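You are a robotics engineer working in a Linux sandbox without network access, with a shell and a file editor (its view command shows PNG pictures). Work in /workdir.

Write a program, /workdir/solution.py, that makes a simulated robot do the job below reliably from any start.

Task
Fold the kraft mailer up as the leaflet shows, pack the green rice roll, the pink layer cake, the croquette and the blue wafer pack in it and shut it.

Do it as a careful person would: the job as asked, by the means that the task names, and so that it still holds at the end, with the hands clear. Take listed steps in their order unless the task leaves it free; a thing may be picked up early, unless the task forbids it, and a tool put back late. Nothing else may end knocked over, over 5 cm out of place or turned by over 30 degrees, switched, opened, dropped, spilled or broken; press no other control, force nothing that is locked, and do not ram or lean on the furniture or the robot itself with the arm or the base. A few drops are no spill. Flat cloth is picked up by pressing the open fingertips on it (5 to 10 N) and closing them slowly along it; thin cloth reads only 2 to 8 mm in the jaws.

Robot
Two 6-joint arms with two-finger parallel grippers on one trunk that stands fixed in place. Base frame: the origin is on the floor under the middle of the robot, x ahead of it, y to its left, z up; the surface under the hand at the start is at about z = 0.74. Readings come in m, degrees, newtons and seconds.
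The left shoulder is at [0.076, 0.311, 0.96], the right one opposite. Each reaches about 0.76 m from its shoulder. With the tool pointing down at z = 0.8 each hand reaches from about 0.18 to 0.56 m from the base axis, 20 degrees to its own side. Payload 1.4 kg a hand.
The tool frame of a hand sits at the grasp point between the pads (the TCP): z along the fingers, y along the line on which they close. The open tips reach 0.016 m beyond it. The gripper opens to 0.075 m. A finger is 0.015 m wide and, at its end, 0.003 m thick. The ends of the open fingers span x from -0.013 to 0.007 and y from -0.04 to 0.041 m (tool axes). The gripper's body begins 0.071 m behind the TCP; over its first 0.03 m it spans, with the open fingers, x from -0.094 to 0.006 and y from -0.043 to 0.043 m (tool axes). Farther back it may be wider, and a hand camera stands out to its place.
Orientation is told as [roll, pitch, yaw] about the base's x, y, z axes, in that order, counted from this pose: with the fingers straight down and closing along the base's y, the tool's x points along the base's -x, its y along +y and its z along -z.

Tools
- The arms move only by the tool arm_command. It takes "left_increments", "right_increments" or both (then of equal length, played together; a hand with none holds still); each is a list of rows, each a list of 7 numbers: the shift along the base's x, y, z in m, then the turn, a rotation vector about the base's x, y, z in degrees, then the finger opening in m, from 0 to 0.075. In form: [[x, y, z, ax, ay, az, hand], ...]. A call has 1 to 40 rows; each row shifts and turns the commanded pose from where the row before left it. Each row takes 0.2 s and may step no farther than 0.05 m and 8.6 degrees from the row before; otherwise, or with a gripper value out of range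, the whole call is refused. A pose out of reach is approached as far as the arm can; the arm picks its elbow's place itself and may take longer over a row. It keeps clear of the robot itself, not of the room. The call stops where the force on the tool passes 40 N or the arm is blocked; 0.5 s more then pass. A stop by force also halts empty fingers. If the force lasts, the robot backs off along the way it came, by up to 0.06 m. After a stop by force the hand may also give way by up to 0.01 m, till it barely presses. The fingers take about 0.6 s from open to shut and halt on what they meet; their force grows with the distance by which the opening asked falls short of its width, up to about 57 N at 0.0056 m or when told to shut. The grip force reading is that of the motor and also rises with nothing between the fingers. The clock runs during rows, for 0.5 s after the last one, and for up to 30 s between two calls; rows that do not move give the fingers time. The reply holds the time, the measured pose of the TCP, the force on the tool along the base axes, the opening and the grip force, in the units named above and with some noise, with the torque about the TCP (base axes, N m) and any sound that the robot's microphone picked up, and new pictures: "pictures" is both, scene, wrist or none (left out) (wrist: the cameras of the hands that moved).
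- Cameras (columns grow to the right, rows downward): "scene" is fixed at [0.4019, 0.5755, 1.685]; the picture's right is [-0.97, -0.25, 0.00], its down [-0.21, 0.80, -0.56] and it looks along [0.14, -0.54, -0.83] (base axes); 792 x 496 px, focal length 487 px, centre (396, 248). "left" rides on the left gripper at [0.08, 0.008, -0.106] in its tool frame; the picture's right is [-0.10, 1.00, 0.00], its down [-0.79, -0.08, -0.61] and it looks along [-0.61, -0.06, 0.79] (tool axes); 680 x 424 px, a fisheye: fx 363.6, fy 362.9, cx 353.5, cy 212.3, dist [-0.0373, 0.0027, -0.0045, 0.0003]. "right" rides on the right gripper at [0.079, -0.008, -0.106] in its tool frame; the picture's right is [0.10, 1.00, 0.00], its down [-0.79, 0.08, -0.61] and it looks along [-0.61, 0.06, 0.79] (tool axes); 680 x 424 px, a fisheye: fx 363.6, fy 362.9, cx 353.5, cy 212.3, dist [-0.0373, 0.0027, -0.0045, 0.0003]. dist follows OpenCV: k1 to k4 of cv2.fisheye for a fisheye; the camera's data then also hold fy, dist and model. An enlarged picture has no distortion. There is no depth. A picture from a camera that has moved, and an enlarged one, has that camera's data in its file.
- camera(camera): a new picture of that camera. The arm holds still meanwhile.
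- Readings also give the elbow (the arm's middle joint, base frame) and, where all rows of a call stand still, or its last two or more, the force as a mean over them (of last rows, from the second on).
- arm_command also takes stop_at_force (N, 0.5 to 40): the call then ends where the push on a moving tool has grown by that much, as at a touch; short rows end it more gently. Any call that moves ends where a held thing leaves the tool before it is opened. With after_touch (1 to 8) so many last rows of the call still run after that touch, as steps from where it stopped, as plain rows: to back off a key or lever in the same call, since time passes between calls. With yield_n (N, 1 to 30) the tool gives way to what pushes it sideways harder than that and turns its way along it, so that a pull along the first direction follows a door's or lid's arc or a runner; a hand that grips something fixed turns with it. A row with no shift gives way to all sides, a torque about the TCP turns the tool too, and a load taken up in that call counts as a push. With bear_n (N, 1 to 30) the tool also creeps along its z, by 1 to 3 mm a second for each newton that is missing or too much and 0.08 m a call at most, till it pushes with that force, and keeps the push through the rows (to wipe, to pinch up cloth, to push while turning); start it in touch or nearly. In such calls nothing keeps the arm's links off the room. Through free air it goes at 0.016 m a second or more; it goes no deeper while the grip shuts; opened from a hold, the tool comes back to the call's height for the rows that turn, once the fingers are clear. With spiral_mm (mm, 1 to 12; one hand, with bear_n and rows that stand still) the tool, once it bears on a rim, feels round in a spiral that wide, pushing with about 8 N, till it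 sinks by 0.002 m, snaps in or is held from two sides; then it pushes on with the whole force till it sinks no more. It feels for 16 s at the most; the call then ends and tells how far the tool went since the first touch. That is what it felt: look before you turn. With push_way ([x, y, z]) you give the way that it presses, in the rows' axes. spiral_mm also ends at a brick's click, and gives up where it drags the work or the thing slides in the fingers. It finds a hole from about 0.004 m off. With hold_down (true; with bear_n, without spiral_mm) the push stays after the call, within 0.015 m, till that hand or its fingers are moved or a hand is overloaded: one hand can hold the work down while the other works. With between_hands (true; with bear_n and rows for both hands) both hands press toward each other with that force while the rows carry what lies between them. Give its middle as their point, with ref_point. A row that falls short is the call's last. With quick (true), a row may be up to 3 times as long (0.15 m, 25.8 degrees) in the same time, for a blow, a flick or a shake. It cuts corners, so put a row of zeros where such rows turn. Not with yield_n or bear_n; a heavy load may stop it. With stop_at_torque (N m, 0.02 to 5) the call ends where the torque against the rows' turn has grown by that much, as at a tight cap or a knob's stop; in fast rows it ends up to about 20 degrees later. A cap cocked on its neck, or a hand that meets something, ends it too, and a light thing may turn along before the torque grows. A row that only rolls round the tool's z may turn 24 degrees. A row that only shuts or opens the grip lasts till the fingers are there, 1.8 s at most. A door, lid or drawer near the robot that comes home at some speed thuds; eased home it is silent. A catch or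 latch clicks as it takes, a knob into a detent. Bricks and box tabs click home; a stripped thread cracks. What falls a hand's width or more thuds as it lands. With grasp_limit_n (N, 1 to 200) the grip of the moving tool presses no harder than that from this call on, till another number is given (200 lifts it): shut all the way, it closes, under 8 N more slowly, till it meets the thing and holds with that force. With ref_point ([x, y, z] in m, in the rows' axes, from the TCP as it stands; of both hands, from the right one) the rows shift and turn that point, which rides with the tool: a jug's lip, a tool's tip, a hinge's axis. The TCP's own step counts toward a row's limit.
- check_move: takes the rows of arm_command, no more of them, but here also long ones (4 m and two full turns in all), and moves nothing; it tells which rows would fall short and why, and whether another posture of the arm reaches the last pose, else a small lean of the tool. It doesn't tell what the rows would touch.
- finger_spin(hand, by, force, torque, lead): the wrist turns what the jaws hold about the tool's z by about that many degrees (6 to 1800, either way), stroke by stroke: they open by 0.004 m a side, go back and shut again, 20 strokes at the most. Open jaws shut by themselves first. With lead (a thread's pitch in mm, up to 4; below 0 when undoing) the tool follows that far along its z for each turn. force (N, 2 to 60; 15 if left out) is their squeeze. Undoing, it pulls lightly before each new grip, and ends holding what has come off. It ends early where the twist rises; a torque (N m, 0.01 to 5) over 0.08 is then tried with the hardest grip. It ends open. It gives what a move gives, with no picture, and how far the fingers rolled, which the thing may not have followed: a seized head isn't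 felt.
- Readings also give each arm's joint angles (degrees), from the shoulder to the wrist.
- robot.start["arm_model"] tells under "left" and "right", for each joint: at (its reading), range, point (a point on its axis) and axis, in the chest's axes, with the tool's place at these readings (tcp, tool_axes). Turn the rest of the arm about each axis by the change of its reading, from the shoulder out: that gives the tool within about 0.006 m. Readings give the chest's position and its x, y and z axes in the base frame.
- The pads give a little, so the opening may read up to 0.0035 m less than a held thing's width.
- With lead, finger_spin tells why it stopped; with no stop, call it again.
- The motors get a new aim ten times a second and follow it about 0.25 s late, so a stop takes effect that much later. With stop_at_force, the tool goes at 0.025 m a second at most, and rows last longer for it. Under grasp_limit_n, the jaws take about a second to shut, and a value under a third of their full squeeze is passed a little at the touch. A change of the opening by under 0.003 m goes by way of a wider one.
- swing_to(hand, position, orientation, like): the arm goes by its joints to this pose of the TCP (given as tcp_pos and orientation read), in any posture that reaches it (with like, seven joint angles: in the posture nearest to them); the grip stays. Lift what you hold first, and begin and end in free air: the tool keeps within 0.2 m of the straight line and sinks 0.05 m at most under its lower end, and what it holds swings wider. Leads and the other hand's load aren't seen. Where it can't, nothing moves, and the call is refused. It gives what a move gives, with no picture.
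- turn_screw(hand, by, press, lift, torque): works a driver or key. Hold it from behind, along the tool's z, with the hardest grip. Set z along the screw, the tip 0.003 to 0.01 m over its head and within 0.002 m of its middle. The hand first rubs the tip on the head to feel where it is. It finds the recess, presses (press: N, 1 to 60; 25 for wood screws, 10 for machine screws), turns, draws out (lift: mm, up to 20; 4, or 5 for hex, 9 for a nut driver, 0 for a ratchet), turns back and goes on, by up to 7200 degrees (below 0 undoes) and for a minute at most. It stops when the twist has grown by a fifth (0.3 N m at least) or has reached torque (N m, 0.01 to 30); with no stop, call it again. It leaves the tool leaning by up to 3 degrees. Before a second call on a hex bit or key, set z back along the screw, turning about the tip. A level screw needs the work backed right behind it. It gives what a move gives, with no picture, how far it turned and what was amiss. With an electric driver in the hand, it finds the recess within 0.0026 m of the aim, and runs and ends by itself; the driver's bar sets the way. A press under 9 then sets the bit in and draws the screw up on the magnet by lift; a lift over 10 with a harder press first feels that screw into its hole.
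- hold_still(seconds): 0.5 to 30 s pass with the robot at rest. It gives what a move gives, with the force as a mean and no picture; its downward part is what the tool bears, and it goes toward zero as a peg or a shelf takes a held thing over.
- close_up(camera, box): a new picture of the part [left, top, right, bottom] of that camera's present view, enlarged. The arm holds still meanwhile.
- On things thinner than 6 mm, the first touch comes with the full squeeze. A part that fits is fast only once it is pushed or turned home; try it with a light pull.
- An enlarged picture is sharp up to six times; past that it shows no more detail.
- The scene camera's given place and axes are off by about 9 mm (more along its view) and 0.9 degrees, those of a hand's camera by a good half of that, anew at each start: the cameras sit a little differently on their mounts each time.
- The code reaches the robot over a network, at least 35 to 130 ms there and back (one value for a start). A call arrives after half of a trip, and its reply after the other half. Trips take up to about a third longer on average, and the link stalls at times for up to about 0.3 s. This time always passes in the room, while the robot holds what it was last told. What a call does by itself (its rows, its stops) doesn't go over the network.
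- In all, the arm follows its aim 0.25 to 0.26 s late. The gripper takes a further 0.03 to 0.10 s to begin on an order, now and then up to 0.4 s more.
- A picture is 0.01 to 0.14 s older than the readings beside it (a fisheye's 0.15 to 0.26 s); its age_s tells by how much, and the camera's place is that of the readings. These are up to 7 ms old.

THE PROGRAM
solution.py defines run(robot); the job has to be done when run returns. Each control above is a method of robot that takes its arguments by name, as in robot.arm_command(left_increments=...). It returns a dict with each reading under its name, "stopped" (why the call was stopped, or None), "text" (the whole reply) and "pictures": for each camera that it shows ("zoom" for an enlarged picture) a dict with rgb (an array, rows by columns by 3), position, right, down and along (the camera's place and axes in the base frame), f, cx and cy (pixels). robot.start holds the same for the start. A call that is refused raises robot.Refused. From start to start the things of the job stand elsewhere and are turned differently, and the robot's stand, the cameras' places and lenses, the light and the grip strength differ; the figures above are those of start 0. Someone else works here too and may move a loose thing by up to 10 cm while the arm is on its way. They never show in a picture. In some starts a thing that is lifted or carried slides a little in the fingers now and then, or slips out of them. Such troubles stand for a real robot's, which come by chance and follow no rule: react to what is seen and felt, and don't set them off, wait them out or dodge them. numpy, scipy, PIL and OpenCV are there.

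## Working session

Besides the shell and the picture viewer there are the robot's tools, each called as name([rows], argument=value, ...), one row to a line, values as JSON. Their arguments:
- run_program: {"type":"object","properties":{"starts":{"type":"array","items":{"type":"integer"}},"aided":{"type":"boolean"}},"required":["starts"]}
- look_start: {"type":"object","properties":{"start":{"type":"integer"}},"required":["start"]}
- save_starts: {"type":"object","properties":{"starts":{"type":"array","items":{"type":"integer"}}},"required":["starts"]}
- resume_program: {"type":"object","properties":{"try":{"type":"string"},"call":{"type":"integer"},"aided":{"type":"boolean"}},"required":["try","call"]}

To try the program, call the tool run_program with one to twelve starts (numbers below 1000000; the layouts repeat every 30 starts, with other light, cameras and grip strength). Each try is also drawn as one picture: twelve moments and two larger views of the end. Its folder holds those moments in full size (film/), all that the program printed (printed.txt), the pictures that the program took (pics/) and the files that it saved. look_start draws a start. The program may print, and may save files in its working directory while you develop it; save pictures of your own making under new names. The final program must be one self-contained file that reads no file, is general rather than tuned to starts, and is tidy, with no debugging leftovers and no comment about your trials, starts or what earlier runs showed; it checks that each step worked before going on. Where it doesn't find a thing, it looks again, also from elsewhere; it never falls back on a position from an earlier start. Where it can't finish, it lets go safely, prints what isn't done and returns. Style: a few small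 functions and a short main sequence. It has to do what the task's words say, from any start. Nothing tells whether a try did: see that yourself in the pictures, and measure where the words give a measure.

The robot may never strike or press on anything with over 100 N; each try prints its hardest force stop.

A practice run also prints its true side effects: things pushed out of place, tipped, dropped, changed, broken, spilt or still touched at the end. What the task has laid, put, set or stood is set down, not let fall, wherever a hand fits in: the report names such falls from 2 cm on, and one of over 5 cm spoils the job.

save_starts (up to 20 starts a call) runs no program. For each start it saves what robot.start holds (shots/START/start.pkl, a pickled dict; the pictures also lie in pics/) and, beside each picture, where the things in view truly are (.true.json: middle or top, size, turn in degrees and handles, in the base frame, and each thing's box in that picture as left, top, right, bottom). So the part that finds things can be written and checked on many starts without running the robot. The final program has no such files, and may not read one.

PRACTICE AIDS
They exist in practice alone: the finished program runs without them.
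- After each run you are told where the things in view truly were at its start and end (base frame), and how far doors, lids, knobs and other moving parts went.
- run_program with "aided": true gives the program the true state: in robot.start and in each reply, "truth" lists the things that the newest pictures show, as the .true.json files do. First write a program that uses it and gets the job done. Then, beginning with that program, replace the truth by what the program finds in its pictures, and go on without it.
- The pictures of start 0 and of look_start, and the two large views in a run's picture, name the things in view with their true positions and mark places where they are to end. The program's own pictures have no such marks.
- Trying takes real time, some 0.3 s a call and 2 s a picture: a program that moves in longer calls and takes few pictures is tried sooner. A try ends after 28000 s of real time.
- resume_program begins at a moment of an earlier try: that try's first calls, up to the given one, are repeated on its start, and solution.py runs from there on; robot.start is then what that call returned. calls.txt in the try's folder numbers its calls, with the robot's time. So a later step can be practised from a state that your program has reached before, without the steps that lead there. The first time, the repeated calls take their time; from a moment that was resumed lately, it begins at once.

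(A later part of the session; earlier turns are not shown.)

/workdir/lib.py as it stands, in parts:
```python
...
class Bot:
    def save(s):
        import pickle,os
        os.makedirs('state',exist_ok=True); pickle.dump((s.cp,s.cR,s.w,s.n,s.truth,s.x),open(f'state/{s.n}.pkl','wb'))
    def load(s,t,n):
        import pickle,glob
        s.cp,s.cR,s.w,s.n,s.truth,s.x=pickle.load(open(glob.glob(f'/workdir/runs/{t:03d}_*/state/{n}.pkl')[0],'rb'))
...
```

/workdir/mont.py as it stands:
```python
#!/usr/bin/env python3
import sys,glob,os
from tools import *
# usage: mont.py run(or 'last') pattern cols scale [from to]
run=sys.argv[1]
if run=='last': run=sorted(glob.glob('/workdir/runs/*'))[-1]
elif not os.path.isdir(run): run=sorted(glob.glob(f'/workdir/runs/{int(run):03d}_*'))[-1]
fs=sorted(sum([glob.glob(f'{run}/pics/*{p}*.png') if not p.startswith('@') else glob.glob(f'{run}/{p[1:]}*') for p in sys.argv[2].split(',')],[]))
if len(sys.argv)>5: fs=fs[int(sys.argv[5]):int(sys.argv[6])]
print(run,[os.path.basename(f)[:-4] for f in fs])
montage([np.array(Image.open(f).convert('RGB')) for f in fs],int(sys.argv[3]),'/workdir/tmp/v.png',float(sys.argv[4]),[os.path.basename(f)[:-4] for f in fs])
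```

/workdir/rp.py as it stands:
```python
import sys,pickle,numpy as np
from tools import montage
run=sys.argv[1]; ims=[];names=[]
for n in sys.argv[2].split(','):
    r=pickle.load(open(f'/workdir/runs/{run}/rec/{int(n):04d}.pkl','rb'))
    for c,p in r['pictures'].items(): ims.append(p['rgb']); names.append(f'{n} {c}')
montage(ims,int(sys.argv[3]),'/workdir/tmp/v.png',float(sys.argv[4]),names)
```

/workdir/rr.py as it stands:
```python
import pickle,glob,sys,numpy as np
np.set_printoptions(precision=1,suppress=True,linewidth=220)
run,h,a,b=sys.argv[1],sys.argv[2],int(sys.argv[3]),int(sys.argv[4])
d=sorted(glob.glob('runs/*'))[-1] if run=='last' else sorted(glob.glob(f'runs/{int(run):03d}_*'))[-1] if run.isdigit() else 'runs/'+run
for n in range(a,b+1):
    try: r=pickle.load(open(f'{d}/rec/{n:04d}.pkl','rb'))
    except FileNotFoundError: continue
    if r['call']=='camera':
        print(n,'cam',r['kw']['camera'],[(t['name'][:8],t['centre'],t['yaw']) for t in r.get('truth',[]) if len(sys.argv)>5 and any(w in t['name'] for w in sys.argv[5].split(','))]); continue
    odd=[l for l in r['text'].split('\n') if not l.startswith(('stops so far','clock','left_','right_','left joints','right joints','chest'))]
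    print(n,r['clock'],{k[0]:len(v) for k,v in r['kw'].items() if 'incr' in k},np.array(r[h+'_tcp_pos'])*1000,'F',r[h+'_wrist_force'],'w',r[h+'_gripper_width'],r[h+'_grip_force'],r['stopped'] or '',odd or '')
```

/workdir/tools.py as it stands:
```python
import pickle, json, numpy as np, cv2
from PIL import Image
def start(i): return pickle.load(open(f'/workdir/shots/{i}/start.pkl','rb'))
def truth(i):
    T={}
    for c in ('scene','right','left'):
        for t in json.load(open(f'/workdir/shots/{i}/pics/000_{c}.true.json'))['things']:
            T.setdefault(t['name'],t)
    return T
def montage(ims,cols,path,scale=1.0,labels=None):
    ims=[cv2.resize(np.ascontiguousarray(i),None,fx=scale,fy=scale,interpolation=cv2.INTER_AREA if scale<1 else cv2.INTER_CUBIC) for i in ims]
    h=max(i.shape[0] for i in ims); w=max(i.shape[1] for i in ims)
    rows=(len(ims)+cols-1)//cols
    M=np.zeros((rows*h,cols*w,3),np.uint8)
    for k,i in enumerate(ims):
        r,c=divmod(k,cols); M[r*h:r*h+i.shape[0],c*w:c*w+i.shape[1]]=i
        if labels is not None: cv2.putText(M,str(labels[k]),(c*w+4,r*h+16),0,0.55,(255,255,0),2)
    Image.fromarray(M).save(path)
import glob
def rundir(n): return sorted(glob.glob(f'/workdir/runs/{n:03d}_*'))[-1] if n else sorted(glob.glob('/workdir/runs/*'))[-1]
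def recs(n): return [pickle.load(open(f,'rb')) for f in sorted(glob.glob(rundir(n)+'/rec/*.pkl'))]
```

```bash
cd /workdir; ./ov.sh 097; cat src/i_pack.py
```

```text
097_start30 == pack 270
         3 RETRY pack the blue wafer pack was not found
         1 FAILED the blue wafer pack was not found
097_start34 == end 479
097_start35 == pack 270
         1 RETRY pack a hand could not get to where it is needed
         2 RETRY pack the left hand cannot reach where it is needed
         1 FAILED the left hand cannot reach where it is needed
097_start47 == pack 273
         3 RETRY pack the left hand cannot reach where it is needed
         1 FAILED the left hand cannot reach where it is needed
097_start51 == end 489
097_start52 == end 504
097_start53 == shut_lid 494
         3 RETRY shut_lid the lid did not stay shut
         1 FAILED the lid did not stay shut
097_start55 == end 475
097_start57 == first_side 182
         1 RETRY first_side a hand was stopped on its way
         2 RETRY first_side a hand could not get to where it is needed
         1 FAILED a hand could not get to where it is needed
097_start59 == shut_lid 471
         1 RETRY shut_lid the lid did not stay shut
         2 RETRY shut_lid the right hand cannot reach where it is needed
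         1 FAILED the right hand cannot reach where it is needed


# ---------------------------------------------------------------- packing

class Snack:
    """A snack's hand, hue and least colour strength, size, the shape of its coloured part, and its place in the box."""

    def __init__(self, name, hand, hue, strength, size, corner, foot, slot):
        self.name, self.hand, self.hue, self.strength, self.slot = name, hand, hue, strength, slot
        self.size = np.array(size) / 1000
        ball = unit(np.array([p for p in np.ndindex(3, 3, 3) if p != (1, 1, 1)]) - 1) * corner / 1000
        core = np.array(list(np.ndindex(2, 2, 2))) * 2 - 1
        self.shape = (core[:, None] * (self.size / 2 - corner / 1000) + ball).reshape(-1, 3)
        self.shape[:, 2] = np.maximum(self.shape[:, 2], foot / 1000 - self.size[2] / 2)

    def patches(self, picture):
        """The convex outlines of the patches of this snack's colour."""
        log = np.log(cv2.GaussianBlur(picture['rgb'].astype(np.float32), (0, 0), 0.8) + 8)
        colour = ((log[..., 0] - log[..., 1]) + 1j * (log[..., 2] - log[..., 1])) * np.exp(-1j * np.radians(self.hue))
        least = max(self.strength, np.percentile(colour.real, 90) + 0.1)
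        mask = (colour.real > least) & (np.abs(colour.imag) < 0.4 * colour.real) & (log.max(2) > 3.6)
        mask = (cv2.blur(mask.astype(np.float32), (3, 3)) > 0.4).astype(np.uint8)
        near = int(0.016 * picture['f'] / max(picture['position'][2] - TABLE, 0.1))
        count, groups = cv2.connectedComponents(cv2.dilate(mask, np.ones((near, near))))
        patches = [np.argwhere((groups == k) & (mask > 0))[:, ::-1] for k in range(1, count)]
        return [cv2.convexHull(np.ascontiguousarray(p, np.int32))[:, 0] + 0.5 for p in patches if len(p) > 25]

    def find(self, belief, picture, z=TABLE + 0.0135):
        """The snack's middle, the yaw of its length, and how well its patch fits (0 to 1); None if it is not seen."""
        cam, best = belief.camera(picture)[0], None

        def footprint(pixels):
            m = cv2.moments(cv2.convexHull((1000 * on_plane(cam, pixels, z)[:, :2]).astype(np.float32)))
            spread = np.sqrt(np.abs(np.linalg.eigvalsh([[m['mu20'], m['mu11']], [m['mu11'], m['mu02']]])) / max(m['m00'], 1))
            return (np.array([m['m10'], m['m01'], 0.0]) / max(m['m00'], 1) / 1000 + UP * z,
                    np.degrees(np.arctan2(2 * m['mu11'], m['mu20'] - m['mu02'])) / 2, spread + 1e-3)

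        for patch in self.patches(picture):
            seen = middle, yaw, _ = footprint(patch)
            if not (0.12 < middle[0] < 0.85 and abs(middle[1]) < 0.7):
                continue
            for _ in range(6):
                drawn = footprint(project(cam, middle + self.shape @ spin(UP, yaw).T))
                middle, yaw = middle + seen[0] - drawn[0], yaw + np.clip(wrap(2 * (seen[1] - drawn[1])) / 2, -15, 15)
            fit = np.prod(np.minimum(seen[2] / drawn[2], drawn[2] / seen[2]))
            if fit > 0.35 and (best is None or fit > best[2]):
                best = middle, yaw, fit
        return best


SNACKS = [Snack('green rice roll', 'left', -114, 0.35, (66, 28, 21), 8, 0, (-44, 34)),
          Snack('pink layer cake', 'left', 16, 0.38, (54, 32, 20), 1, 12, (-46, -19)),
          Snack('croquette', 'right', -64, 0.62, (66, 27, 21), 10, 0, (26, 34)),
          Snack('blue wafer pack', 'right', 124, 0.26, (61, 32, 18), 3, 0, (24, -19))]


def spot(rig, snack, *cameras):
    """The best sight of a snack in new pictures of these cameras, or None."""
    sights = [snack.find(rig.belief, rig.picture(camera)) for camera in cameras]
    return max([sight for sight in sights if sight], key=lambda sight: sight[2], default=None)


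def search(rig, snack):
    """Look for a snack from several places until it is seen."""
    side = SIDE[snack.hand]
    for x, y, camera in ((0.38, 0.38, -AHEAD), (0.36, 0.25, side * LEFT), (0.34, 0.45, side * LEFT - AHEAD),
                         (0.34, 0.3, -side * LEFT - AHEAD), (0.45, 0.3, -AHEAD)):
        rig.travel({snack.hand: (np.array([x, side * y, 0.98]), tool_axes(UP, camera), 0.0)})
        sight = spot(rig, snack, snack.hand)
        if not sight or sight[2] < 0.6:
            sight = max([s for s in (sight, spot(rig, snack, 'scene')) if s], key=lambda s: s[2], default=None)
        if sight:
            return sight
    raise Failed(f'the {snack.name} was not found')


def grip_axes(hand, sight):
    """The most upright way of the hand to span a snack that lies so; None if it is out of reach."""
    tip, yaw = sight[0] - UP * 0.0065, sight[1]
    home = unit((hand.chain.points[1] - tip) * [1, 1, 0])
    for lean, tilt, twist in ((0, 0, 0), (0, 6, 0), (12, 6, 0), (24, 8, 0), (24, 10, 12), (30, 10, 20), (34, 10, 27)):
        for way in sorted((spin(UP, yaw + half) @ AHEAD for half in (0, 180)), key=lambda way: -way @ home):
            way = spin(UP, np.clip(np.degrees(np.arcsin(np.cross(way, home)[2])), -twist, twist)) @ way
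            across = np.cross(UP, way)
            axes = spin(way, -tilt * np.sign(across @ home)) @ tool_axes(leaning(way, lean), way)
            if all(hand.reaches(tip + UP * z, axes) for z in (0.0, 0.06)):
                return axes
    return None


def lower(rig, name, tip, slack):
    """Go gently down to a point. Returns whether the fingertips got to within so much of its height."""
    rig.move({name: [(tip, None, None)]}, speed=0.007)
    return rig.hands[name].pose()[0][2] < tip[2] + slack


def holds(rig, snack):
    hand = rig.hands[snack.hand]
    return 0.014 < hand.opening < snack.size[1] + 0.008 and hand.squeeze > 4


def pick(rig, snack, sight, spare):
    """Close in on a snack, looking on the way, and take it with fingers this much wider. Returns whether it is held."""
    name, height = snack.hand, 0.06
    for _ in range(6):
        tip = sight[0] * [1, 1, 0] + UP * (TABLE + 0.007)
        axes = grip_axes(rig.hands[name], sight)
        if axes is None:
            return False
        across = unit(axes[:, 1] * [1, 1, 0])
        askew = abs(across @ spin(UP, sight[1]) @ AHEAD)
        rig.travel({name: (tip + UP * height, axes, snack.size[1] + spare + 0.02 * askew)})
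        before, sight = sight, spot(rig, snack, name)
        log('pick', snack.name, height, sight and (sight[0] * 1000, round(sight[1]), round(sight[2], 2)), rig.robot.seen.get(snack.name, {}).get('centre'), rig.robot.seen.get(snack.name, {}).get('yaw'), 'lean', round(np.degrees(np.arccos(-axes[2, 2]))))  #D
        if not sight:
            return False
        shift = sight[0] - before[0]
        if abs(shift @ across) > 0.009 or np.linalg.norm(shift) > 0.02 or abs(wrap(2 * (sight[1] - before[1]))) > 16:
            rig.move({name: [(tip + UP * 0.06, None, None)]})
            height = 0.06
        elif height > 0.03:
            height = 0.026
        else:
            tip += (shift + across * (shift @ across)) / 2
            if lower(rig, name, tip, 0.009):
                rig.move({name: [(None, None, 0.0)]}, grasp_limit_n=14, rest=2)
            rig.move({name: [(tip + UP * 0.04, None, None)]}, speed=0.012)
            return holds(rig, snack)
    return False


def set_down(rig, snack, tip):
    """Lower a held snack until it lies, open the fingers a little and draw them out along their length."""
    name, hand = snack.hand, rig.hands[snack.hand]
    lower(rig, name, tip, 1.0)
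    rig.move({name: [(None, None, hand.opening + more) for more in (0.0, 0.004, 0.008)]}, grasp_limit_n=200, rest=1)
    rig.move({name: [(tip - 0.04 * hand.aim[1][:, 2], None, None)]}, speed=0.02)


def place(rig, snack):
    """Carry a snack into the box, where there is most room, then over to its place, and set it down there."""
    name, hand, belief, (u, v) = snack.hand, rig.hands[snack.hand], rig.belief, snack.slot
    lean, forward = min(np.degrees(np.arcsin(-hand.aim[1][2, 0])), 22), 21 if v > 0 else 5

    def pose(u, v, z):
        card = belief.card()
        return card.at(u, v, z), tool_axes(slanted(card, name, lean, forward), card.way(-SIDE[name], 0)), None

    rig.travel({name: pose(-SIDE[name] * 180, -20, 48)})
    rig.move({name: [pose(-SIDE[name] * 160, -20, 95)]})
    for _ in range(4):
        if not holds(rig, snack):
            return
        rig.move({name: [pose(u, -18, 95)]})
        picture = rig.picture(name)
        belief.loosen(8, 4)
        belief.update([picture])
        tip = hand.pose()[0]
        sight = snack.find(belief, picture, tip[2] + 0.0065)
        off = np.clip(1000 * (sight[0] - tip) @ belief.card().axes[:, 0] - 4 * SIDE[name], -20, 20) if sight else 0.0
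        log('held', snack.name, round(hand.opening, 4), sight and (belief.card().local(sight[0]) - belief.card().local(tip), round(sight[1]), round(sight[2], 2)))  #D
        way_in = np.sign(u) * 44 - off, min(v, 16)
        rig.move({name: [pose(*way_in, 80)]})
        if all(lower(rig, name, pose(*way_in, z)[0], 0.008) for z in (46, 19)):
            rig.move({name: [pose(u - off, v, 19)]}, speed=0.008)
            set_down(rig, snack, pose(u - off, v, 3 + abs(forward) / 4)[0])
            rig.move({name: [pose(u, -18, 100)]})
            return
    rig.move({name: [pose(u, -18, 95), pose(-SIDE[name] * 190, -20, 95), pose(-SIDE[name] * 190, -20, 25)]})
    set_down(rig, snack, pose(-SIDE[name] * 190, -20, 6)[0])


def slide(rig, name, point, axes, way, force):
    """Press the shut fingertips on a point and move them on by a way, with what lies under them."""
    rig.travel({name: (point + UP * 0.05, axes, 0.0)})
    rig.move({name: [(point + UP * 0.025, None, None)]})
    lower(rig, name, point - UP * 0.004, 1.0)
    rig.move({name: [(point, None, None, -force * UP), (point + way, None, None, force * (0.5 * unit(way) - UP))]}, speed=0.01)
    rig.lift_off(name, 0.06)


def coax(rig, snack, sight):
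    """Draw a snack that lies beyond the hand's grasp nearer, with its tray or else by its top. Returns its new sight."""
    name, hand = snack.hand, rig.hands[snack.hand]
    home = (hand.chain.points[1] - sight[0]) * [1, 1, 0]
    way = unit(home) * np.clip(np.linalg.norm(home) - 0.545, 0.04, 0.08)
    axes = hand.within_reach(sight[0] + UP * 0.03, tool_axes(UP, SIDE[name] * np.cross(home, UP) + 0.3 * home), 0.49)
    rig.travel({name: (sight[0] + 0.03 * unit(home) + UP * 0.04, axes, 0.0)})
    middle, yaw, _ = spot(rig, snack, name) or sight
    beside = spin(UP, yaw) @ LEFT * 0.036
    beside *= np.sign(beside @ home)
    slide(rig, name, middle + beside - UP * 0.01, axes, way, 7)
    sight = search(rig, snack)
    log('coax', snack.name, middle * 1000, way * 1000, sight[0] * 1000)  #D
    if (sight[0] - middle) @ way > 0.35 * way @ way:
        rig.strokes_back.append((name, middle + beside / 2 - UP * 0.01 + 0.8 * way, axes, -way, 7))
        return sight
    slide(rig, name, sight[0] + UP * snack.size[2] / 2, axes, 0.035 * unit(way), 4)
    return search(rig, snack)


def too_far(rig, snack, sight, spare):
    """Whether a snack would be beyond the hand's grasp if it lay so much farther from the shoulder."""
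    hand = rig.hands[snack.hand]
    away = unit((sight[0] - hand.chain.points[1]) * [1, 1, 0])
    return not in_box(rig, sight) and grip_axes(hand, (sight[0] + spare * away, sight[1])) is None


def in_box(rig, sight):
    return bool(sight) and (np.abs(rig.belief.card().local(sight[0])[:2]) < [88, 58]).all()


def pack_one(rig, snack, tries):
    """Make one try at packing a snack. Returns whether it is then seen to lie in the box."""
    sight = search(rig, snack)
    for _ in range(3 * (tries > 0)):
        if too_far(rig, snack, sight, 0.008 * tries):
            sight = coax(rig, snack, sight)
    if not in_box(rig, sight) and pick(rig, snack, sight, (0.03, 0.03, 0.013)[tries % 3]):
        place(rig, snack)
        picture = rig.picture(snack.hand)
        rig.belief.loosen(5, 3)
        rig.belief.update([picture])
        sight = snack.find(rig.belief, picture, TABLE + 0.012)
        log('packed', snack.name, sight and (rig.belief.card().local(sight[0]), round(sight[1]), round(sight[2], 2)))  #D
    rig.move({snack.hand: [(np.maximum(rig.hands[snack.hand].aim[0], [0, -1, 0.86]), None, None)]})
    rig.park(snack.hand)
    return in_box(rig, sight)


def pack(rig):
    """Pack the snacks in turn; one that is far off or will not come waits until the others are in."""
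    for tries in range(6):
        for snack in SNACKS:
            if snack.name not in rig.packed and pack_one(rig, snack, tries):
                rig.packed.add(snack.name)
    for snack in SNACKS:
        if snack.name not in rig.packed:
            raise Failed(f'the {snack.name} could not be packed')


def return_trays(rig):
    """Slide a tray that was drawn nearer back to where it stood."""
    while rig.strokes_back:
        stroke = rig.strokes_back.pop()
        slide(rig, *stroke)
        rig.park(stroke[0])
```

```bash
cd /workdir; for s in 30 35 47; do echo "--- $s"; sed -n '/== centre_box/,$p' runs/097_start$s/log.txt | cut -c1-170 | head -34; done
```

```text
--- 30
== centre_box 263
270 l152 r172 s73 0.70 E(440,-8,-91) T-E(5,-5,-0)
== pack 270
pick green rice roll 0.06 (array([504. , 390.8, 753.5]), -67, np.float64(0.93)) [0.519, 0.379, 0.754] -67.0 lean 0
pick green rice roll 0.026 (array([503.9, 390.7, 753.5]), -67, np.float64(0.91)) [0.519, 0.379, 0.754] -67.0 lean 0
287 l103 1.00 E(440,-8,-90) T-E(5,-5,-1)
held green rice roll 0.0275 (array([ 1.5, -1.5,  6.5]), -86, np.float64(0.85))
297 l126 1.00 E(440,-8,-90) T-E(5,-5,-1)
packed green rice roll (array([-39.8,  32.1,  12. ]), -90, np.float64(0.95))
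pick pink layer cake 0.06 (array([580.1, 419.6, 753.5]), -75, np.float64(0.91)) [0.595, 0.405, 0.754] -76.0 lean 25
pick pink layer cake 0.026 (array([577.5, 422.3, 753.5]), -75, np.float64(0.92)) [0.595, 0.405, 0.754] -76.0 lean 25
317 l66 1.00 E(440,-5,-90) T-E(5,-8,-1)
held pink layer cake 0.032 (array([-4.2, -0.8,  6.5]), -86, np.float64(0.88))
327 l72 0.99 E(435,-5,-89) T-E(6,-7,-1)
packed pink layer cake (array([-32.7, -12.4,  12. ]), 89, np.float64(0.85))
pick croquette 0.06 (array([ 604.4, -402. ,  753.5]), 53, np.float64(0.97)) [0.605, -0.408, 0.754] 52.0 lean 25
pick croquette 0.026 (array([ 604.6, -400.9,  753.5]), 53, np.float64(0.96)) [0.605, -0.408, 0.754] 52.0 lean 25
347 r73 1.00 E(436,-4,-89) T-E(5,-8,-1) beR 90/101
held croquette 0.0264 (array([-2.9, -2.7,  6.5]), 89, np.float64(0.89))
357 r82 1.00 E(436,-5,-89) T-E(5,-6,-1) beR 90/101
packed croquette (array([21.2, 29.8, 12. ]), 86, np.float64(0.91))
pick blue wafer pack 0.06 (array([ 584.9, -394.3,  753.5]), 64, np.float64(0.85)) [0.589, -0.399, 0.753] 62.0 lean 0
  MISS 366 right 0.012 [-8. 79. 15. 86. 90. -9.]
pick blue wafer pack 0.06 (array([ 586.7, -388.7,  753.5]), 63, np.float64(0.85)) [0.589, -0.399, 0.753] 62.0 lean 6
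pick blue wafer pack 0.026 (array([ 587.1, -388.2,  753.5]), 63, np.float64(0.83)) [0.589, -0.399, 0.753] 62.0 lean 6
380 r44 -9.38>-0.04 JUMP {'x': -189, 'y': 6} E(247,1,-88) T-E(166,166,-39) lid 7/2 beR 90/101
held blue wafer pack 0.032 (array([-2.7, -1.2,  6.5]), -90, np.float64(0.9))
  ! 386  heard: thud, thud, thud
390 r0 -5.12>-0.02 JUMP {'x': -68} E(180,1,-88) T-E(216,179,-53) lid 2/2 beR 90/101
packed blue wafer pack None
  MISS 408 right 0.010 [-1. 35. 55. 88. 90.  7.]
RETRY pack the blue wafer pack was not found
422 l203 r59 s142 0.00>0.61 JUMP {'x': 159, 'y': 155, 'yaw': -49} E(388,184,-140) T-E(8,-4,-1)
  MISS 438 right 0.010 [-1. 35. 55. 88. 90.  7.]
--- 35
== centre_box 263
270 l140 r166 s229 0.64 E(437,2,270) T-E(7,-1,-0)
== pack 270
pick green rice roll 0.06 (array([439.1, 246.2, 753.5]), -73, np.float64(0.91)) [0.448, 0.245, 0.754] -73.0 lean 0
pick green rice roll 0.026 (array([438.5, 246.5, 753.5]), -73, np.float64(0.9)) [0.448, 0.245, 0.754] -73.0 lean 0
287 l113 1.00 E(435,0,270) T-E(9,1,-0)
held green rice roll 0.0277 (array([ 1.8, -3.6,  6.5]), -89, np.float64(0.96))
297 l105 1.00 E(435,-0,270) T-E(9,1,0)
packed green rice roll (array([-40.1,  31.2,  12. ]), -89, np.float64(0.94))
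pick pink layer cake 0.06 (array([515.6, 266.4, 753.5]), -82, np.float64(0.9)) [0.526, 0.262, 0.754] -82.0 lean 0
pick pink layer cake 0.026 (array([515.7, 266.3, 753.5]), -82, np.float64(0.88)) [0.526, 0.262, 0.754] -82.0 lean 0
316 l4 -4.44>0.71 JUMP {'x': -9, 'y': -90, 'yaw': 29} E(426,-91,299) T-E(-5,-63,-19)
held pink layer cake 0.0318 (array([ 1.7, -4.6,  6.5]), -87, np.float64(0.83))
  MISS 316 left 0.020 [ 51.  78.  15.  88.  95. -10.]
  ! 317  left hand out of reach, approached as far as the arm can: row 3 (row 3: the arm would meet the other arm; short by 0.017 m and 4.0
RETRY pack a hand could not get to where it is needed
  MISS 318 left 0.004 [ 48.  60.  28.  88.  95. -24.]
  ! 319  left hand out of reach, approached as far as the arm can: row 5 (row 5: the arm would meet the other arm; short by 0.012 m and 1.0
327 l76 r217 s183 0.05>0.55 JUMP {'x': 24, 'y': -109, 'yaw': 3, 'lid': -6} E(429,-210,284) T-E(5,-0,-1)
pick pink layer cake 0.06 (array([403.5, -12.4, 753.5]), -70, np.float64(0.89)) [0.411, -0.017, 0.75] -71.0 lean 0
pick pink layer cake 0.026 (array([402.4, -13. , 753.5]), -71, np.float64(0.87)) [0.411, -0.017, 0.75] -71.0 lean 0
pick croquette 0.06 (array([ 327.6, -493.7,  753.5]), 76, np.float64(0.96)) [0.335, -0.493, 0.754] -105.0 lean 0
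pick croquette 0.06 (array([ 327.2, -492.9,  753.5]), 76, np.float64(0.96)) [0.335, -0.493, 0.754] -105.0 lean 0
pick croquette 0.026 (array([ 327.3, -493.2,  753.5]), 76, np.float64(0.96)) [0.335, -0.493, 0.754] -105.0 lean 0
361 r27 0.94 E(428,-213,283) T-E(14,-25,-0)
held croquette 0.0267 (array([-1.2, -0.3,  6.5]), -79, np.float64(0.76))
371 r126 0.78>0.96 JUMP {'x': 31, 'y': 5} E(462,-213,282) T-E(4,-3,-1)
packed croquette (array([16.6,  8.9, 12. ]), -74, np.float64(0.89))
pick blue wafer pack 0.06 (array([ 407.9, -508.2,  753.5]), 85, np.float64(0.88)) [0.413, -0.51, 0.753] -96.0 lean 0
pick blue wafer pack 0.026 (array([ 408.1, -507.7,  753.5]), 85, np.float64(0.87)) [0.413, -0.51, 0.753] -96.0 lean 0
390 r47 0.96 E(460,-216,282) T-E(6,0,-1)
held blue wafer pack 0.0318 (array([ 2.4, -1.1,  6.5]), -78, np.float64(0.89))
  ! 392  the right forearm leant on something, up to 5 N
  ! 393  the right forearm leant on something, up to 5 N
--- 47
== centre_box 266
273 l136 r207 s82 0.65 E(437,7,-89) T-E(-8,1,-0)
== pack 273
pick green rice roll 0.06 (array([663.8, 244.1, 753.5]), 35, np.float64(0.96)) [0.652, 0.244, 0.754] 35.0 lean 31
pick green rice roll 0.026 (array([668.3, 243.4, 753.5]), 36, np.float64(0.88)) [0.652, 0.244, 0.754] 35.0 lean 35
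290 l9 -5.63>0.28 JUMP {'x': -24, 'y': -128, 'yaw': -9} E(413,-122,-98) T-E(-22,-2,49) beL 90/99
held green rice roll 0.0276 (array([-6.6, -3.5,  6.5]), -81, np.float64(0.78))
295 l26 -7.07>0.52 JUMP {'x': 9, 'y': -157, 'yaw': 21} E(422,-279,-77) T-E(-8,25,17) lid 10/1 wL 14/1
held green rice roll 0.0276 (array([-7.7,  1.1,  6.5]), -87, np.float64(0.75))
RETRY pack the left hand cannot reach where it is needed
  MISS 299 right 0.013 [ -32.   18.   87.   75.   90. -118.]
304 l106 r106 s162 0.63>0.70 JUMP {'y': 14, 'yaw': 12, 'lid': 16} E(418,-257,-60) T-E(-4,3,0) wL 14/0
pick green rice roll 0.06 (array([407.4, -63.8, 753.5]), 80, np.float64(0.74)) [0.403, -0.059, 0.754] -100.0 lean 13
pick green rice roll 0.026 (array([408.8, -62.1, 753.5]), 80, np.float64(0.74)) [0.403, -0.059, 0.754] -100.0 lean 13
  MISS 316 left 0.033 [ 49.  50.  36.  88.  90. -41.]
pick pink layer cake 0.06 (array([617.4, 310.8, 753.5]), 27, np.float64(0.92)) [0.612, 0.312, 0.754] 26.0 lean 25
pick pink layer cake 0.026 (array([616.5, 311.3, 753.5]), 26, np.float64(0.92)) [0.612, 0.312, 0.754] 26.0 lean 25
  MISS 332 left 0.047 [60. 78. 15. 70. 95. -2.]
RETRY pack the left hand cannot reach where it is needed
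  MISS 336 left 0.033 [ 49.  50.  36.  88.  90. -41.]
342 l169 r149 s138 0.67 E(419,-263,-68) T-E(-3,3,1) lid 13/13 wL 15/0
pick green rice roll 0.06 (array([408.2, -62.8, 753.5]), 80, np.float64(0.71)) [0.403, -0.059, 0.754] -100.0 lean 6
pick green rice roll 0.026 (array([407.5, -63.3, 753.5]), 79, np.float64(0.69)) [0.403, -0.059, 0.754] -100.0 lean 13
  MISS 354 left 0.047 [ 50.  52.  31.  88.  90. -40.]
pick pink layer cake 0.06 (array([ 322.5, -133. ,  753.5]), -58, np.float64(0.87)) [0.32, -0.132, 0.75] -57.0 lean 13
pick pink layer cake 0.06 (array([ 322.4, -133.8,  753.5]), -58, np.float64(0.88)) [0.32, -0.132, 0.75] -57.0 lean 13
pick pink layer cake 0.026 (array([ 321.3, -131.7,  753.5]), -57, np.float64(0.91)) [0.32, -0.132, 0.75] -57.0 lean 13
  MISS 373 left 0.010 [ 59.  75.  15.  79.  93. -10.]
RETRY pack the left hand cannot reach where it is needed
  ! 374  heard: thud
  MISS 377 left 0.004 [ 57.  55.  26.  88.  92. -17.]
  MISS 378 right 0.005 [ -29.   16.   90.   74.   90. -118.]
383 l141 r141 s158 0.52>0.61 JUMP {'x': -13, 'yaw': -10, 'wing L': 5} E(410,-273,-82) T-E(-4,2,-1) beL 90/99 wL 14/5
FAILED the left hand cannot reach where it is needed
```

```bash
cd /workdir; python rr.py 097_start35 left 296 317 "mailer" | cut -c1-150; python rr.py 097_start47 left 283 291 | cut -c1-150; python rr.py 097_start30 right 372 381 | cut -c1-150; ls runs/097_start35/film runs/097_start47/film runs/097_start30/film | tr '\n' ' '
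```

```text
296 463.7 {} [410.8  34.9 859.8] F [1.8, -2.0, -0.4] w 0.0359 0.1  
283 448.9 {'l': 4} [651.3 245.8 762.8] F [-8.2, 0.3, 2.1] w 0.0667 0.1  
284 452.6 {'l': 3} [654.1 245.7 759.8] F [-0.4, 0.0, 1.2] w 0.0278 11.6  
285 454.0 {'l': 4} [649.4 246.7 796.7] F [6.7, -0.3, -1.2] w 0.0278 12.5  
286 457.4 {'l': 14} [398.6 190.3 798.6] F [2.6, -0.3, -1.8] w 0.0276 11.9  
287 458.3 {'l': 2} [399.5 170.5 848.1] F [-1.3, 2.1, -2.6] w 0.0276 11.8  
288 459.7 {'l': 4} [407.9  56.1 847.3] F [-4.1, 4.4, 0.4] w 0.0276 11.9  
289 460.8 {} [407.8  55.7 847.4] F [-1.1, 3.3, 0.3] w 0.0276 11.9  
290 cam left []
291 462.8 {'l': 5} [428.8 -83.6 842.1] F [-5.2, 6.8, 3.1] w 0.0276 11.9  
372 cam right []
373 577.1 {'r': 4} [ 585.6 -391.3  761.4] F [-4.5, 1.1, 1.7] w 0.0622 0.1  
374 580.4 {'r': 3} [ 586.2 -390.4  760.6] F [-3.5, 0.5, -0.5] w 0.032 12.7  
375 581.8 {'r': 4} [ 587.3 -391.1  805. ] F [-1.1, 0.6, -1.7] w 0.032 12.9  
376 588.5 {'r': 30} [ 422.9 -184.9  806.4] F [7.1, 2.7, -2.5] w 0.032 12.0  
377 589.5 {'r': 2} [ 421.5 -167.3  855.3] F [-1.6, -1.2, -1.8] w 0.032 13.0  
378 591.2 {'r': 5} [420.1 -31.2 859.1] F [-6.9, -7.4, 0.6] w 0.032 12.8  
379 592.3 {} [420.1 -31.  859.3] F [-2.0, -3.3, 0.4] w 0.032 13.2  
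380 cam right []
381 594.7 {'r': 7} [233.8 -41.8 838.8] F [3.1, 4.8, -0.6] w 0.032 12.7  
runs/097_start30/film: 00_0s.png 01_47s.png 02_110s.png 03_273s.png 04_376s.png 05_426s.png 06_551s.png 07_625s.png 08_656s.png 09_682s.png 10_695s.png 11_708s.png  runs/097_start35/film: 00_0s.png 01_41s.png 02_65s.png 03_119s.png 04_175s.png 05_270s.png 06_339s.png 07_381s.png 08_413s.png 09_498s.png 10_584s.png 11_673s.png  runs/097_start47/film: 00_0s.png 01_35s.png 02_64s.png 03_114s.png 04_159s.png 05_249s.png 06_317s.png 07_378s.png 08_406s.png 09_460s.png 10_501s.png 11_576s.png Traceback (most recent call last):
  File "/workdir/rr.py", line 9, in <module>
    print(n,'cam',r['kw']['camera'],[(t['name'][:8],t['centre'],t['yaw']) for t in r.get('truth',[]) if len(sys.argv)>5 and any(w in t['name'] for w in sys.argv[5].split(','))]); continue
                                                    ~^^^^^^^^^^
KeyError: 'centre'
```

```bash
cd /workdir; sed -i "s/t\['centre'\],t\['yaw'\]/t.get('centre'),t.get('yaw')/" rr.py; python - <<'E'
import pickle,glob
for run,a,b in(('097_start35',296,317),('097_start47',272,291),('097_start30',356,381)):
    for n in range(a,b):
        r=pickle.load(open(f'runs/{run}/rec/{n:04d}.pkl','rb'))
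        if r['call']=='camera': print(run[-2:],n,r['kw'],[(t['centre'],t['yaw']) for t in r['truth'] if t['name']=='kraft mailer'])
E
python rp.py 097_start47 290,280 2 0.8; cp tmp/v.png tmp/v1.png; python mont.py runs/097_start47 @film/09,@film/08 2 0.85; python -c "
from PIL import Image
a,b=Image.open('/workdir/tmp/v1.png'),Image.open('/workdir/tmp/v.png'); c=Image.new('RGB',(max(a.width,b.width),a.height+b.height)); c.paste(a,(0,0)); c.paste(b,(0,a.height)); c.save('/workdir/tmp/v.png')"
```

```text
35 297 {'camera': 'left'} [([0.444, 0.001, 0.741], -90.0)]
35 302 {'camera': 'left'} [([0.444, 0.001, 0.741], -90.0)]
35 305 {'camera': 'left'} [([0.444, 0.001, 0.741], -90.0)]
35 308 {'camera': 'left'} [([0.444, 0.001, 0.741], -90.0)]
35 316 {'camera': 'left'} [([0.421, -0.154, 0.741], -80.0)]
47 272 {'camera': 'right'} [([0.429, 0.008, 0.741], -89.0)]
47 273 {'camera': 'scene'} [([0.429, 0.008, 0.741], -89.0)]
47 276 {'camera': 'left'} [([0.429, 0.008, 0.741], -89.0)]
47 279 {'camera': 'left'} [([0.429, 0.008, 0.741], -89.0)]
47 282 {'camera': 'left'} [([0.429, 0.008, 0.741], -89.0)]
47 290 {'camera': 'left'} [([0.391, -0.124, 0.741], -49.0)]
30 357 {'camera': 'right'} [([0.441, -0.011, 0.741], -90.0)]
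30 362 {'camera': 'right'} [([0.441, -0.011, 0.741], -90.0)]
30 365 {'camera': 'right'} [([0.441, -0.011, 0.741], -90.0)]
30 369 {'camera': 'right'} [([0.441, -0.011, 0.741], -90.0)]
30 372 {'camera': 'right'} [([0.441, -0.011, 0.741], -90.0)]
30 380 {'camera': 'right'} [([0.413, 0.167, 0.741], -127.0)]
runs/097_start47 ['08_406s', '09_460s']
```

View /workdir/tmp/v.png

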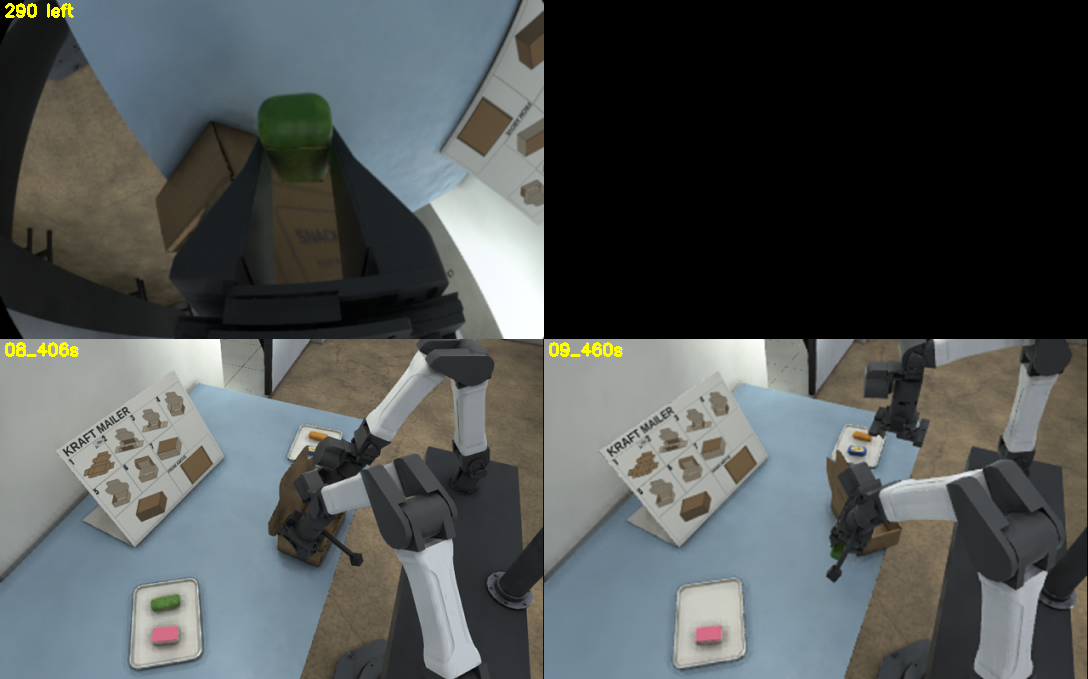

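```bash
cd /workdir; for s in 52 59 53; do echo "--- $s"; sed -n '/== left_wing/,$p' runs/097_start$s/log.txt | cut -c1-190 | head -19; done
```

```text
--- 52
== left_wing 436
438 l99 0.40 E(461,-7,-82) T-E(-6,10,-4) wR 172/172
442 peek E(461,-7,-82) T-E(-7,11,-4) wL 111/102 | tip [-80.  20. 134.] aim [-80.  16. 133.] F [-2. -1. -1.]
== tuck_in 444
448 l199 r124 0.98 E(465,-2,-87) T-E(2,12,2) tilt3 lid 41/43 wL 88/88
468 peek E(465,-2,-87) T-E(8,9,1) tilt2 lid 47/46 tuck 105/114 | tip [ -6. -41. 109.] aim [ -5. -39. 109.] F [-1. -2.  1.] [ 0.  -1.7  1.3]
471 peek E(465,-2,-87) T-E(8,9,2) tilt2 lid 53/52 tuck 104/113 | tip [ -6. -44.  99.] aim [ -5. -44.  99.] F [ 1. -1.  0.] [ 0.  -1.8  1.4]
474 peek E(465,-2,-87) T-E(8,8,2) tilt1 lid 59/58 tuck 104/111 | tip [ -6. -46.  92.] aim [ -5. -48.  89.] F [-1. -1.  1.] [ 0.  -1.1  1.1]
477 peek E(465,-2,-87) T-E(9,8,2) tilt2 | tip [ -6. -51.  79.] aim [ -5. -52.  78.] F [-1. -2.  2.] [ 0.  -0.8  0.9]
482 peek E(465,-2,-87) T-E(13,10,1) tilt7 front 84/90 lid 70/72 tuck 89/103 | tip [ -5. -61.  60.] aim [ -5. -56.  63.] F [ 2. -2.  0.] [ 0.  -2.5  3.7]
== shut_lid 483
486 l82 0.97 E(467,-0,-87) T-E(10,9,2) tilt8 back 84/90 tuck 88/100
490 peek E(467,-0,-87) T-E(3,4,-1) lid 74/68 tuck 60/100 wR 118/172 | tip [-17. -10.  92.] aim [-15. -11.  93.] F [1. 3. 2.]
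494 r48 0.80 E(449,-14,-82) T-E(-0,-9,-13) lid 62/68 tuck 60/98 wR 103/100
498 peek E(449,-14,-82) T-E(-9,-19,-11) lid 94/90 tuck 13/88 | tip [-21. -17.  54.] aim [-15. -17.  65.] F [0. 2. 6.]
504 l92 r80 s137 0.46>0.51 JUMP {'x': -8, 'y': -15, 'yaw': -9} E(439,-40,-93) T-E(1,7,-0) front 84/91 lid 64/91 tuck 31/86
== end 504
--- 59
== left_wing 425
427 l174 0.81 E(447,17,-90) T-E(-6,0,-3) wL 12/7 wR 172/172
431 peek E(447,17,-90) T-E(-6,1,-3) wL 109/102 | tip [-79.  20. 135.] aim [-80.  19. 134.] F [-0.  1. -0.]
== tuck_in 433
437 l175 r78 0.99 E(445,19,-93) T-E(-1,0,0) tilt2 lid 45/44 wL 88/88
458 peek E(445,19,-93) T-E(6,-5,-2) lid 48/46 tuck 96/114 | tip [ -4. -42. 109.] aim [ -5. -41. 108.] F [-1. -5.  1.] [ 0.  -1.7  1.8]
461 peek E(445,19,-93) T-E(6,-5,-2) lid 54/52 tuck 96/113 | tip [ -5. -45.  99.] aim [ -5. -45.  97.] F [ 1. -0.  1.] [ 0.  -1.4  1.9]
464 peek E(445,19,-93) T-E(5,-5,-2) lid 60/58 tuck 94/111 | tip [ -6. -50.  89.] aim [ -5. -50.  87.] F [-1. -1.  1.] [ 0.  -1.   2.1]
467 peek E(445,19,-93) T-E(5,-6,-2) lid 65/64 tuck 92/108 | tip [ -5. -53.  78.] aim [ -5. -53.  76.] F [ 0. -1.  2.] [ 0.  -0.5  2. ]
  MISS 467 right 0.008 [ 16.  54. 138. -88.  51.  93.]
470 peek E(445,19,-93) T-E(5,-6,-2) lid 73/72 tuck 87/103 | tip [ -5. -57.  63.] aim [ -5. -57.  61.] F [-2. -3.  2.] [0. 0. 2.]
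  MISS 470 right 0.008 [ 16.  54. 138. -88.  51.  93.]
== shut_lid 471
474 l78 0.86 E(447,18,-94) T-E(3,-5,-1) tuck 54/100
  MISS 475 right 0.008 [ 16.  54. 138. -88.  51.  93.]
478 peek E(447,18,-94) T-E(3,-5,-1) lid 76/75 tuck 54/100 wR 139/172 | tip [-17. -18.  79.] aim [-15. -15.  84.] F [1. 2. 3.]
482 r50 0.77>0.84 JUMP {'x': -16, 'yaw': 14} E(434,17,-81) T-E(16,-4,-14) tuck 54/100 wR 103/100
486 peek E(434,17,-81) T-E(7,-4,-11) lid 87/90 tuck 22/88 | tip [-19. -16.  62.] aim [-15. -17.  65.] F [-1.  1. 11.]
492 l36 r50 s103 0.64 E(447,17,-86) T-E(-6,-4,-6) lid 60/79 tuck 38/89
--- 53
== left_wing 450
452 l111 0.53 E(421,-53,-82) T-E(-12,8,-2) wL 13/1 wR 172/172
456 peek E(421,-53,-82) T-E(-12,8,-2) wL 120/102 | tip [-79.  24. 139.] aim [-80.  21. 135.] F [-3. -2. -0.]
== tuck_in 458
462 l151 r108 0.99 E(425,-50,-85) T-E(-11,1,-1) tilt1 lid 45/45 wL 88/88
481 peek E(425,-50,-85) T-E(-13,-0,0) tuck 119/114 | tip [ -6. -39. 108.] aim [ -5. -38. 110.] F [ 1. -2.  1.] [ 0.  -0.6  2.3]
484 peek E(425,-50,-85) T-E(-13,-0,0) lid 53/52 | tip [ -7. -41. 102.] aim [ -5. -43. 100.] F [-1. -1.  2.] [ 0.  -0.1  2.1]
487 peek E(425,-50,-85) T-E(-13,-0,0) lid 59/58 | tip [ -7. -46.  92.] aim [ -5. -48.  89.] F [-0. -1.  1.] [0.  0.5 1.8]
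490 peek E(425,-50,-85) T-E(-13,-0,0) lid 64/64 tuck 115/108 | tip [ -8. -50.  80.] aim [ -5. -52.  78.] F [0. 0. 2.] [0.  0.9 1.5]
493 peek E(425,-50,-85) T-E(-15,1,0) tilt1 lid 72/72 tuck 111/103 | tip [ -8. -56.  63.] aim [ -5. -56.  63.] F [-1. -0.  1.] [0.  0.8 1.5]
== shut_lid 494
497 l86 1.00 E(420,-51,-84) T-E(-13,2,-1) front 87/90 tuck 99/100
501 peek E(420,-51,-84) T-E(-13,2,-1) wR 130/172 | tip [-16. -17.  89.] aim [-15. -13.  89.] F [3. 3. 2.]
505 r160 0.99 E(418,-47,-85) T-E(-11,-2,-0) wR 103/100
509 peek E(418,-47,-85) T-E(-11,-2,-0) lid 91/90 tuck 89/88 | tip [-15. -20.  62.] aim [-15. -18.  63.] F [ 0. -0.  9.]
515 l201 r126 s87 0.69 E(416,-45,-84)
RETRY shut_lid the lid did not stay shut
525 l207 r133 s84 0.70 E(416,-45,-84)
528 l99 0.98 E(416,-46,-84)
```

```bash
cd /workdir; for s in 51 34; do echo "--- $s"; sed -n '/== tuck_in/,$p' runs/097_start$s/log.txt | cut -c1-190 | head -13; done; echo; sed -n '/== first_side/,$p' runs/097_start57/log.txt | cut -c1-200 | head -24
```

```text
--- 51
== tuck_in 430
434 l163 r84 0.99 E(424,17,-100) T-E(-4,7,2) tilt1 lid 43/44 wL 88/88
454 peek E(424,17,-100) T-E(-3,7,1) tilt1 lid 46/46 tuck 110/114 | tip [ -5. -42. 110.] aim [ -5. -40. 108.] F [ 0. -3.  0.] [ 0.  -1.7  3.2]
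457 peek E(424,17,-100) T-E(-6,7,2) lid 52/52 tuck 116/113 | tip [ -6. -43. 101.] aim [ -5. -45.  98.] F [ 0. -1.  1.] [ 0. -1.  3.]
461 peek E(424,17,-100) T-E(-7,7,2) lid 58/58 | tip [ -6. -49.  87.] aim [ -5. -49.  87.] F [-1. -2.  2.] [ 0.  -0.2  2.5]
464 peek E(424,17,-100) T-E(-7,8,2) lid 64/64 tuck 113/108 | tip [ -7. -53.  75.] aim [ -5. -53.  76.] F [-0. -1.  1.] [ 0.  -0.   2.4]
  MISS 464 right 0.024 [ 20.  49. 149. -88.  61.  98.]
467 peek E(424,17,-100) T-E(-7,9,2) lid 73/72 tuck 110/103 | tip [ -7. -55.  62.] aim [ -5. -57.  61.] F [-0.  0.  2.] [0.  0.3 2. ]
  MISS 467 right 0.056 [ 21.  53. 150. -88.  62.  95.]
== shut_lid 468
471 l77 0.99 E(421,17,-98) T-E(-4,9,0) front 84/90 tuck 98/100
  MISS 472 right 0.056 [ 21.  53. 150. -88.  62.  95.]
475 peek E(421,17,-98) T-E(-5,10,0) wR 130/172 | tip [-15. -19.  84.] aim [-15. -16.  84.] F [-1. -1.  2.]
--- 34
== tuck_in 418
422 l199 r112 0.98 E(428,6,-93) T-E(-9,3,1) tilt1 lid 42/44 wL 88/88
444 peek E(428,6,-93) T-E(-7,2,0) lid 46/46 tuck 111/114 | tip [ -8. -40. 110.] aim [ -5. -39. 109.] F [-1. -4.  0.] [ 0.  -2.3  2.8]
448 peek E(428,6,-93) T-E(-9,1,0) lid 52/52 | tip [-10. -44. 100.] aim [ -5. -44.  99.] F [ 0. -2.  2.] [ 0.  -1.1  2.8]
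451 peek E(428,6,-93) T-E(-10,1,0) lid 58/58 | tip [-11. -49.  90.] aim [ -5. -48.  88.] F [ 1. -1.  1.] [ 0.  -0.8  2.9]
454 peek E(428,6,-93) T-E(-11,1,0) lid 63/64 | tip [-11. -52.  79.] aim [ -5. -52.  77.] F [-1.  0.  2.] [ 0.  -0.5  2.9]
  MISS 454 right 0.024 [ 16.  53. 143. -88.  53.  95.]
457 peek E(428,6,-93) T-E(-12,1,1) lid 71/72 tuck 111/103 | tip [-12. -55.  63.] aim [ -5. -56.  62.] F [-1.  0.  2.] [ 0.  -0.4  2.7]
  MISS 457 right 0.024 [ 16.  53. 143. -88.  53.  95.]
== shut_lid 458
461 l120 1.00 E(424,6,-92) T-E(-10,2,0) tuck 99/98
  MISS 462 right 0.024 [ 16.  53. 143. -88.  53.  95.]
465 peek E(424,6,-92) T-E(-10,2,0) lid 74/71 wR 142/172 | tip [-18. -17.  86.] aim [-15. -13.  88.] F [1. 4. 3.]

== first_side 182
185 r99 0.98 E(413,-117,-100) T-E(-5,-2,-0) beR 101/88
take right back ear R [ 1.6  0.1 -1.4]
192 l154 0.99 E(411,-113,-100) T-E(-3,-6,-0) tilt1 back 92/93 beR 89/90
201 peek E(411,-113,-100) T-E(-4,-7,1) tilt1 back 89/88 oL 9/1 tL 7/-2 iL 6/-0 | tip [-199.  -15.    9.] aim [-196.  -15.   12.] F [-1.  1.  0.] back B 89.4 Fr None 88.5
207 peek E(411,-113,-100) T-E(-9,-10,4) oL 87/1 tL 89/-2 iL 10/-0 beR 93/90 | tip [-67. -14.  49.] aim [-65. -15.  52.] F [1. 1. 2.] back B None Fr None 90
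212 peek E(411,-113,-100) T-E(-4,-9,1) feL 90/93 oL 89/1 tL 80/-2 iL 92/-0 beR 90/90 | tip [-80. -10.  21.] aim [-89. -15.  13.] F [ 2.  4. -1.] B 91.2 Fr 90.3 rolled
  ! 213 stopped in row 1 (right hand): the force on the tool passed its limit at 40 N (the reading 
RETRY first_side a hand was stopped on its way
223 l121 r102 s133 0.50 E(412,-119,-100) T-E(-4,-3,-0) tL 79/-2
226 r71 0.96 E(413,-118,-99) T-E(-5,-4,-1)
take right back ear R [ 2.7  0.8 -0.1]
232 l88 -0.07>0.91 JUMP {'x': -15, 'y': -123, 'yaw': 2} E(394,-241,-96) T-E(12,122,-2) iL 100/0
241 peek E(394,-241,-96) T-E(-4,111,10) tilt4 beL 90/101 oL 90/2 tL 80/-2 iL 100/0 beR 105/90 oR 4/1 | tip [-203.  -20.    1.] aim [-196.  -15.   12.] F [-1. -1. -2.] back B 89.6 Fr 88.2 88.5
  ! 242  left hand out of reach, approached as far as the arm can: row 12 (row 12: the arm would meet the other arm; short by 0.009 m and 0
  ! 243  left hand out of reach, approached as far as the arm can: row 7 (row 7: the arm would meet the other arm; short by 0.01 m and 2.0 
  ! 244  left hand out of reach, approached as far as the arm can: row 4 (row 4: the arm would meet the other arm; short by 0.009 m and 2.0
RETRY first_side a hand could not get to where it is needed
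  ! 245  the left forearm leant on something, up to 9 N
  ! 246  the left forearm leant on something, up to 7 N
  MISS 248 left 0.007 [ 48.  44.  47.  88.  90. -42.]
254 l109 r114 s57 -0.04>0.47 JUMP {'x': -18, 'y': 27, 'yaw': 44, 'back': -13} E(375,-214,-47) T-E(-4,-3,0) back 84/83 beL 90/99 oL 90/3 tL 81/-2 iL 98/0 wL 40/1
257 r90 0.98 E(375,-214,-47) T-E(-4,-3,-0) wL 40/1 beR 101/90 oR 0/1
take right back ear R [2.1 2.4 1. ]
```

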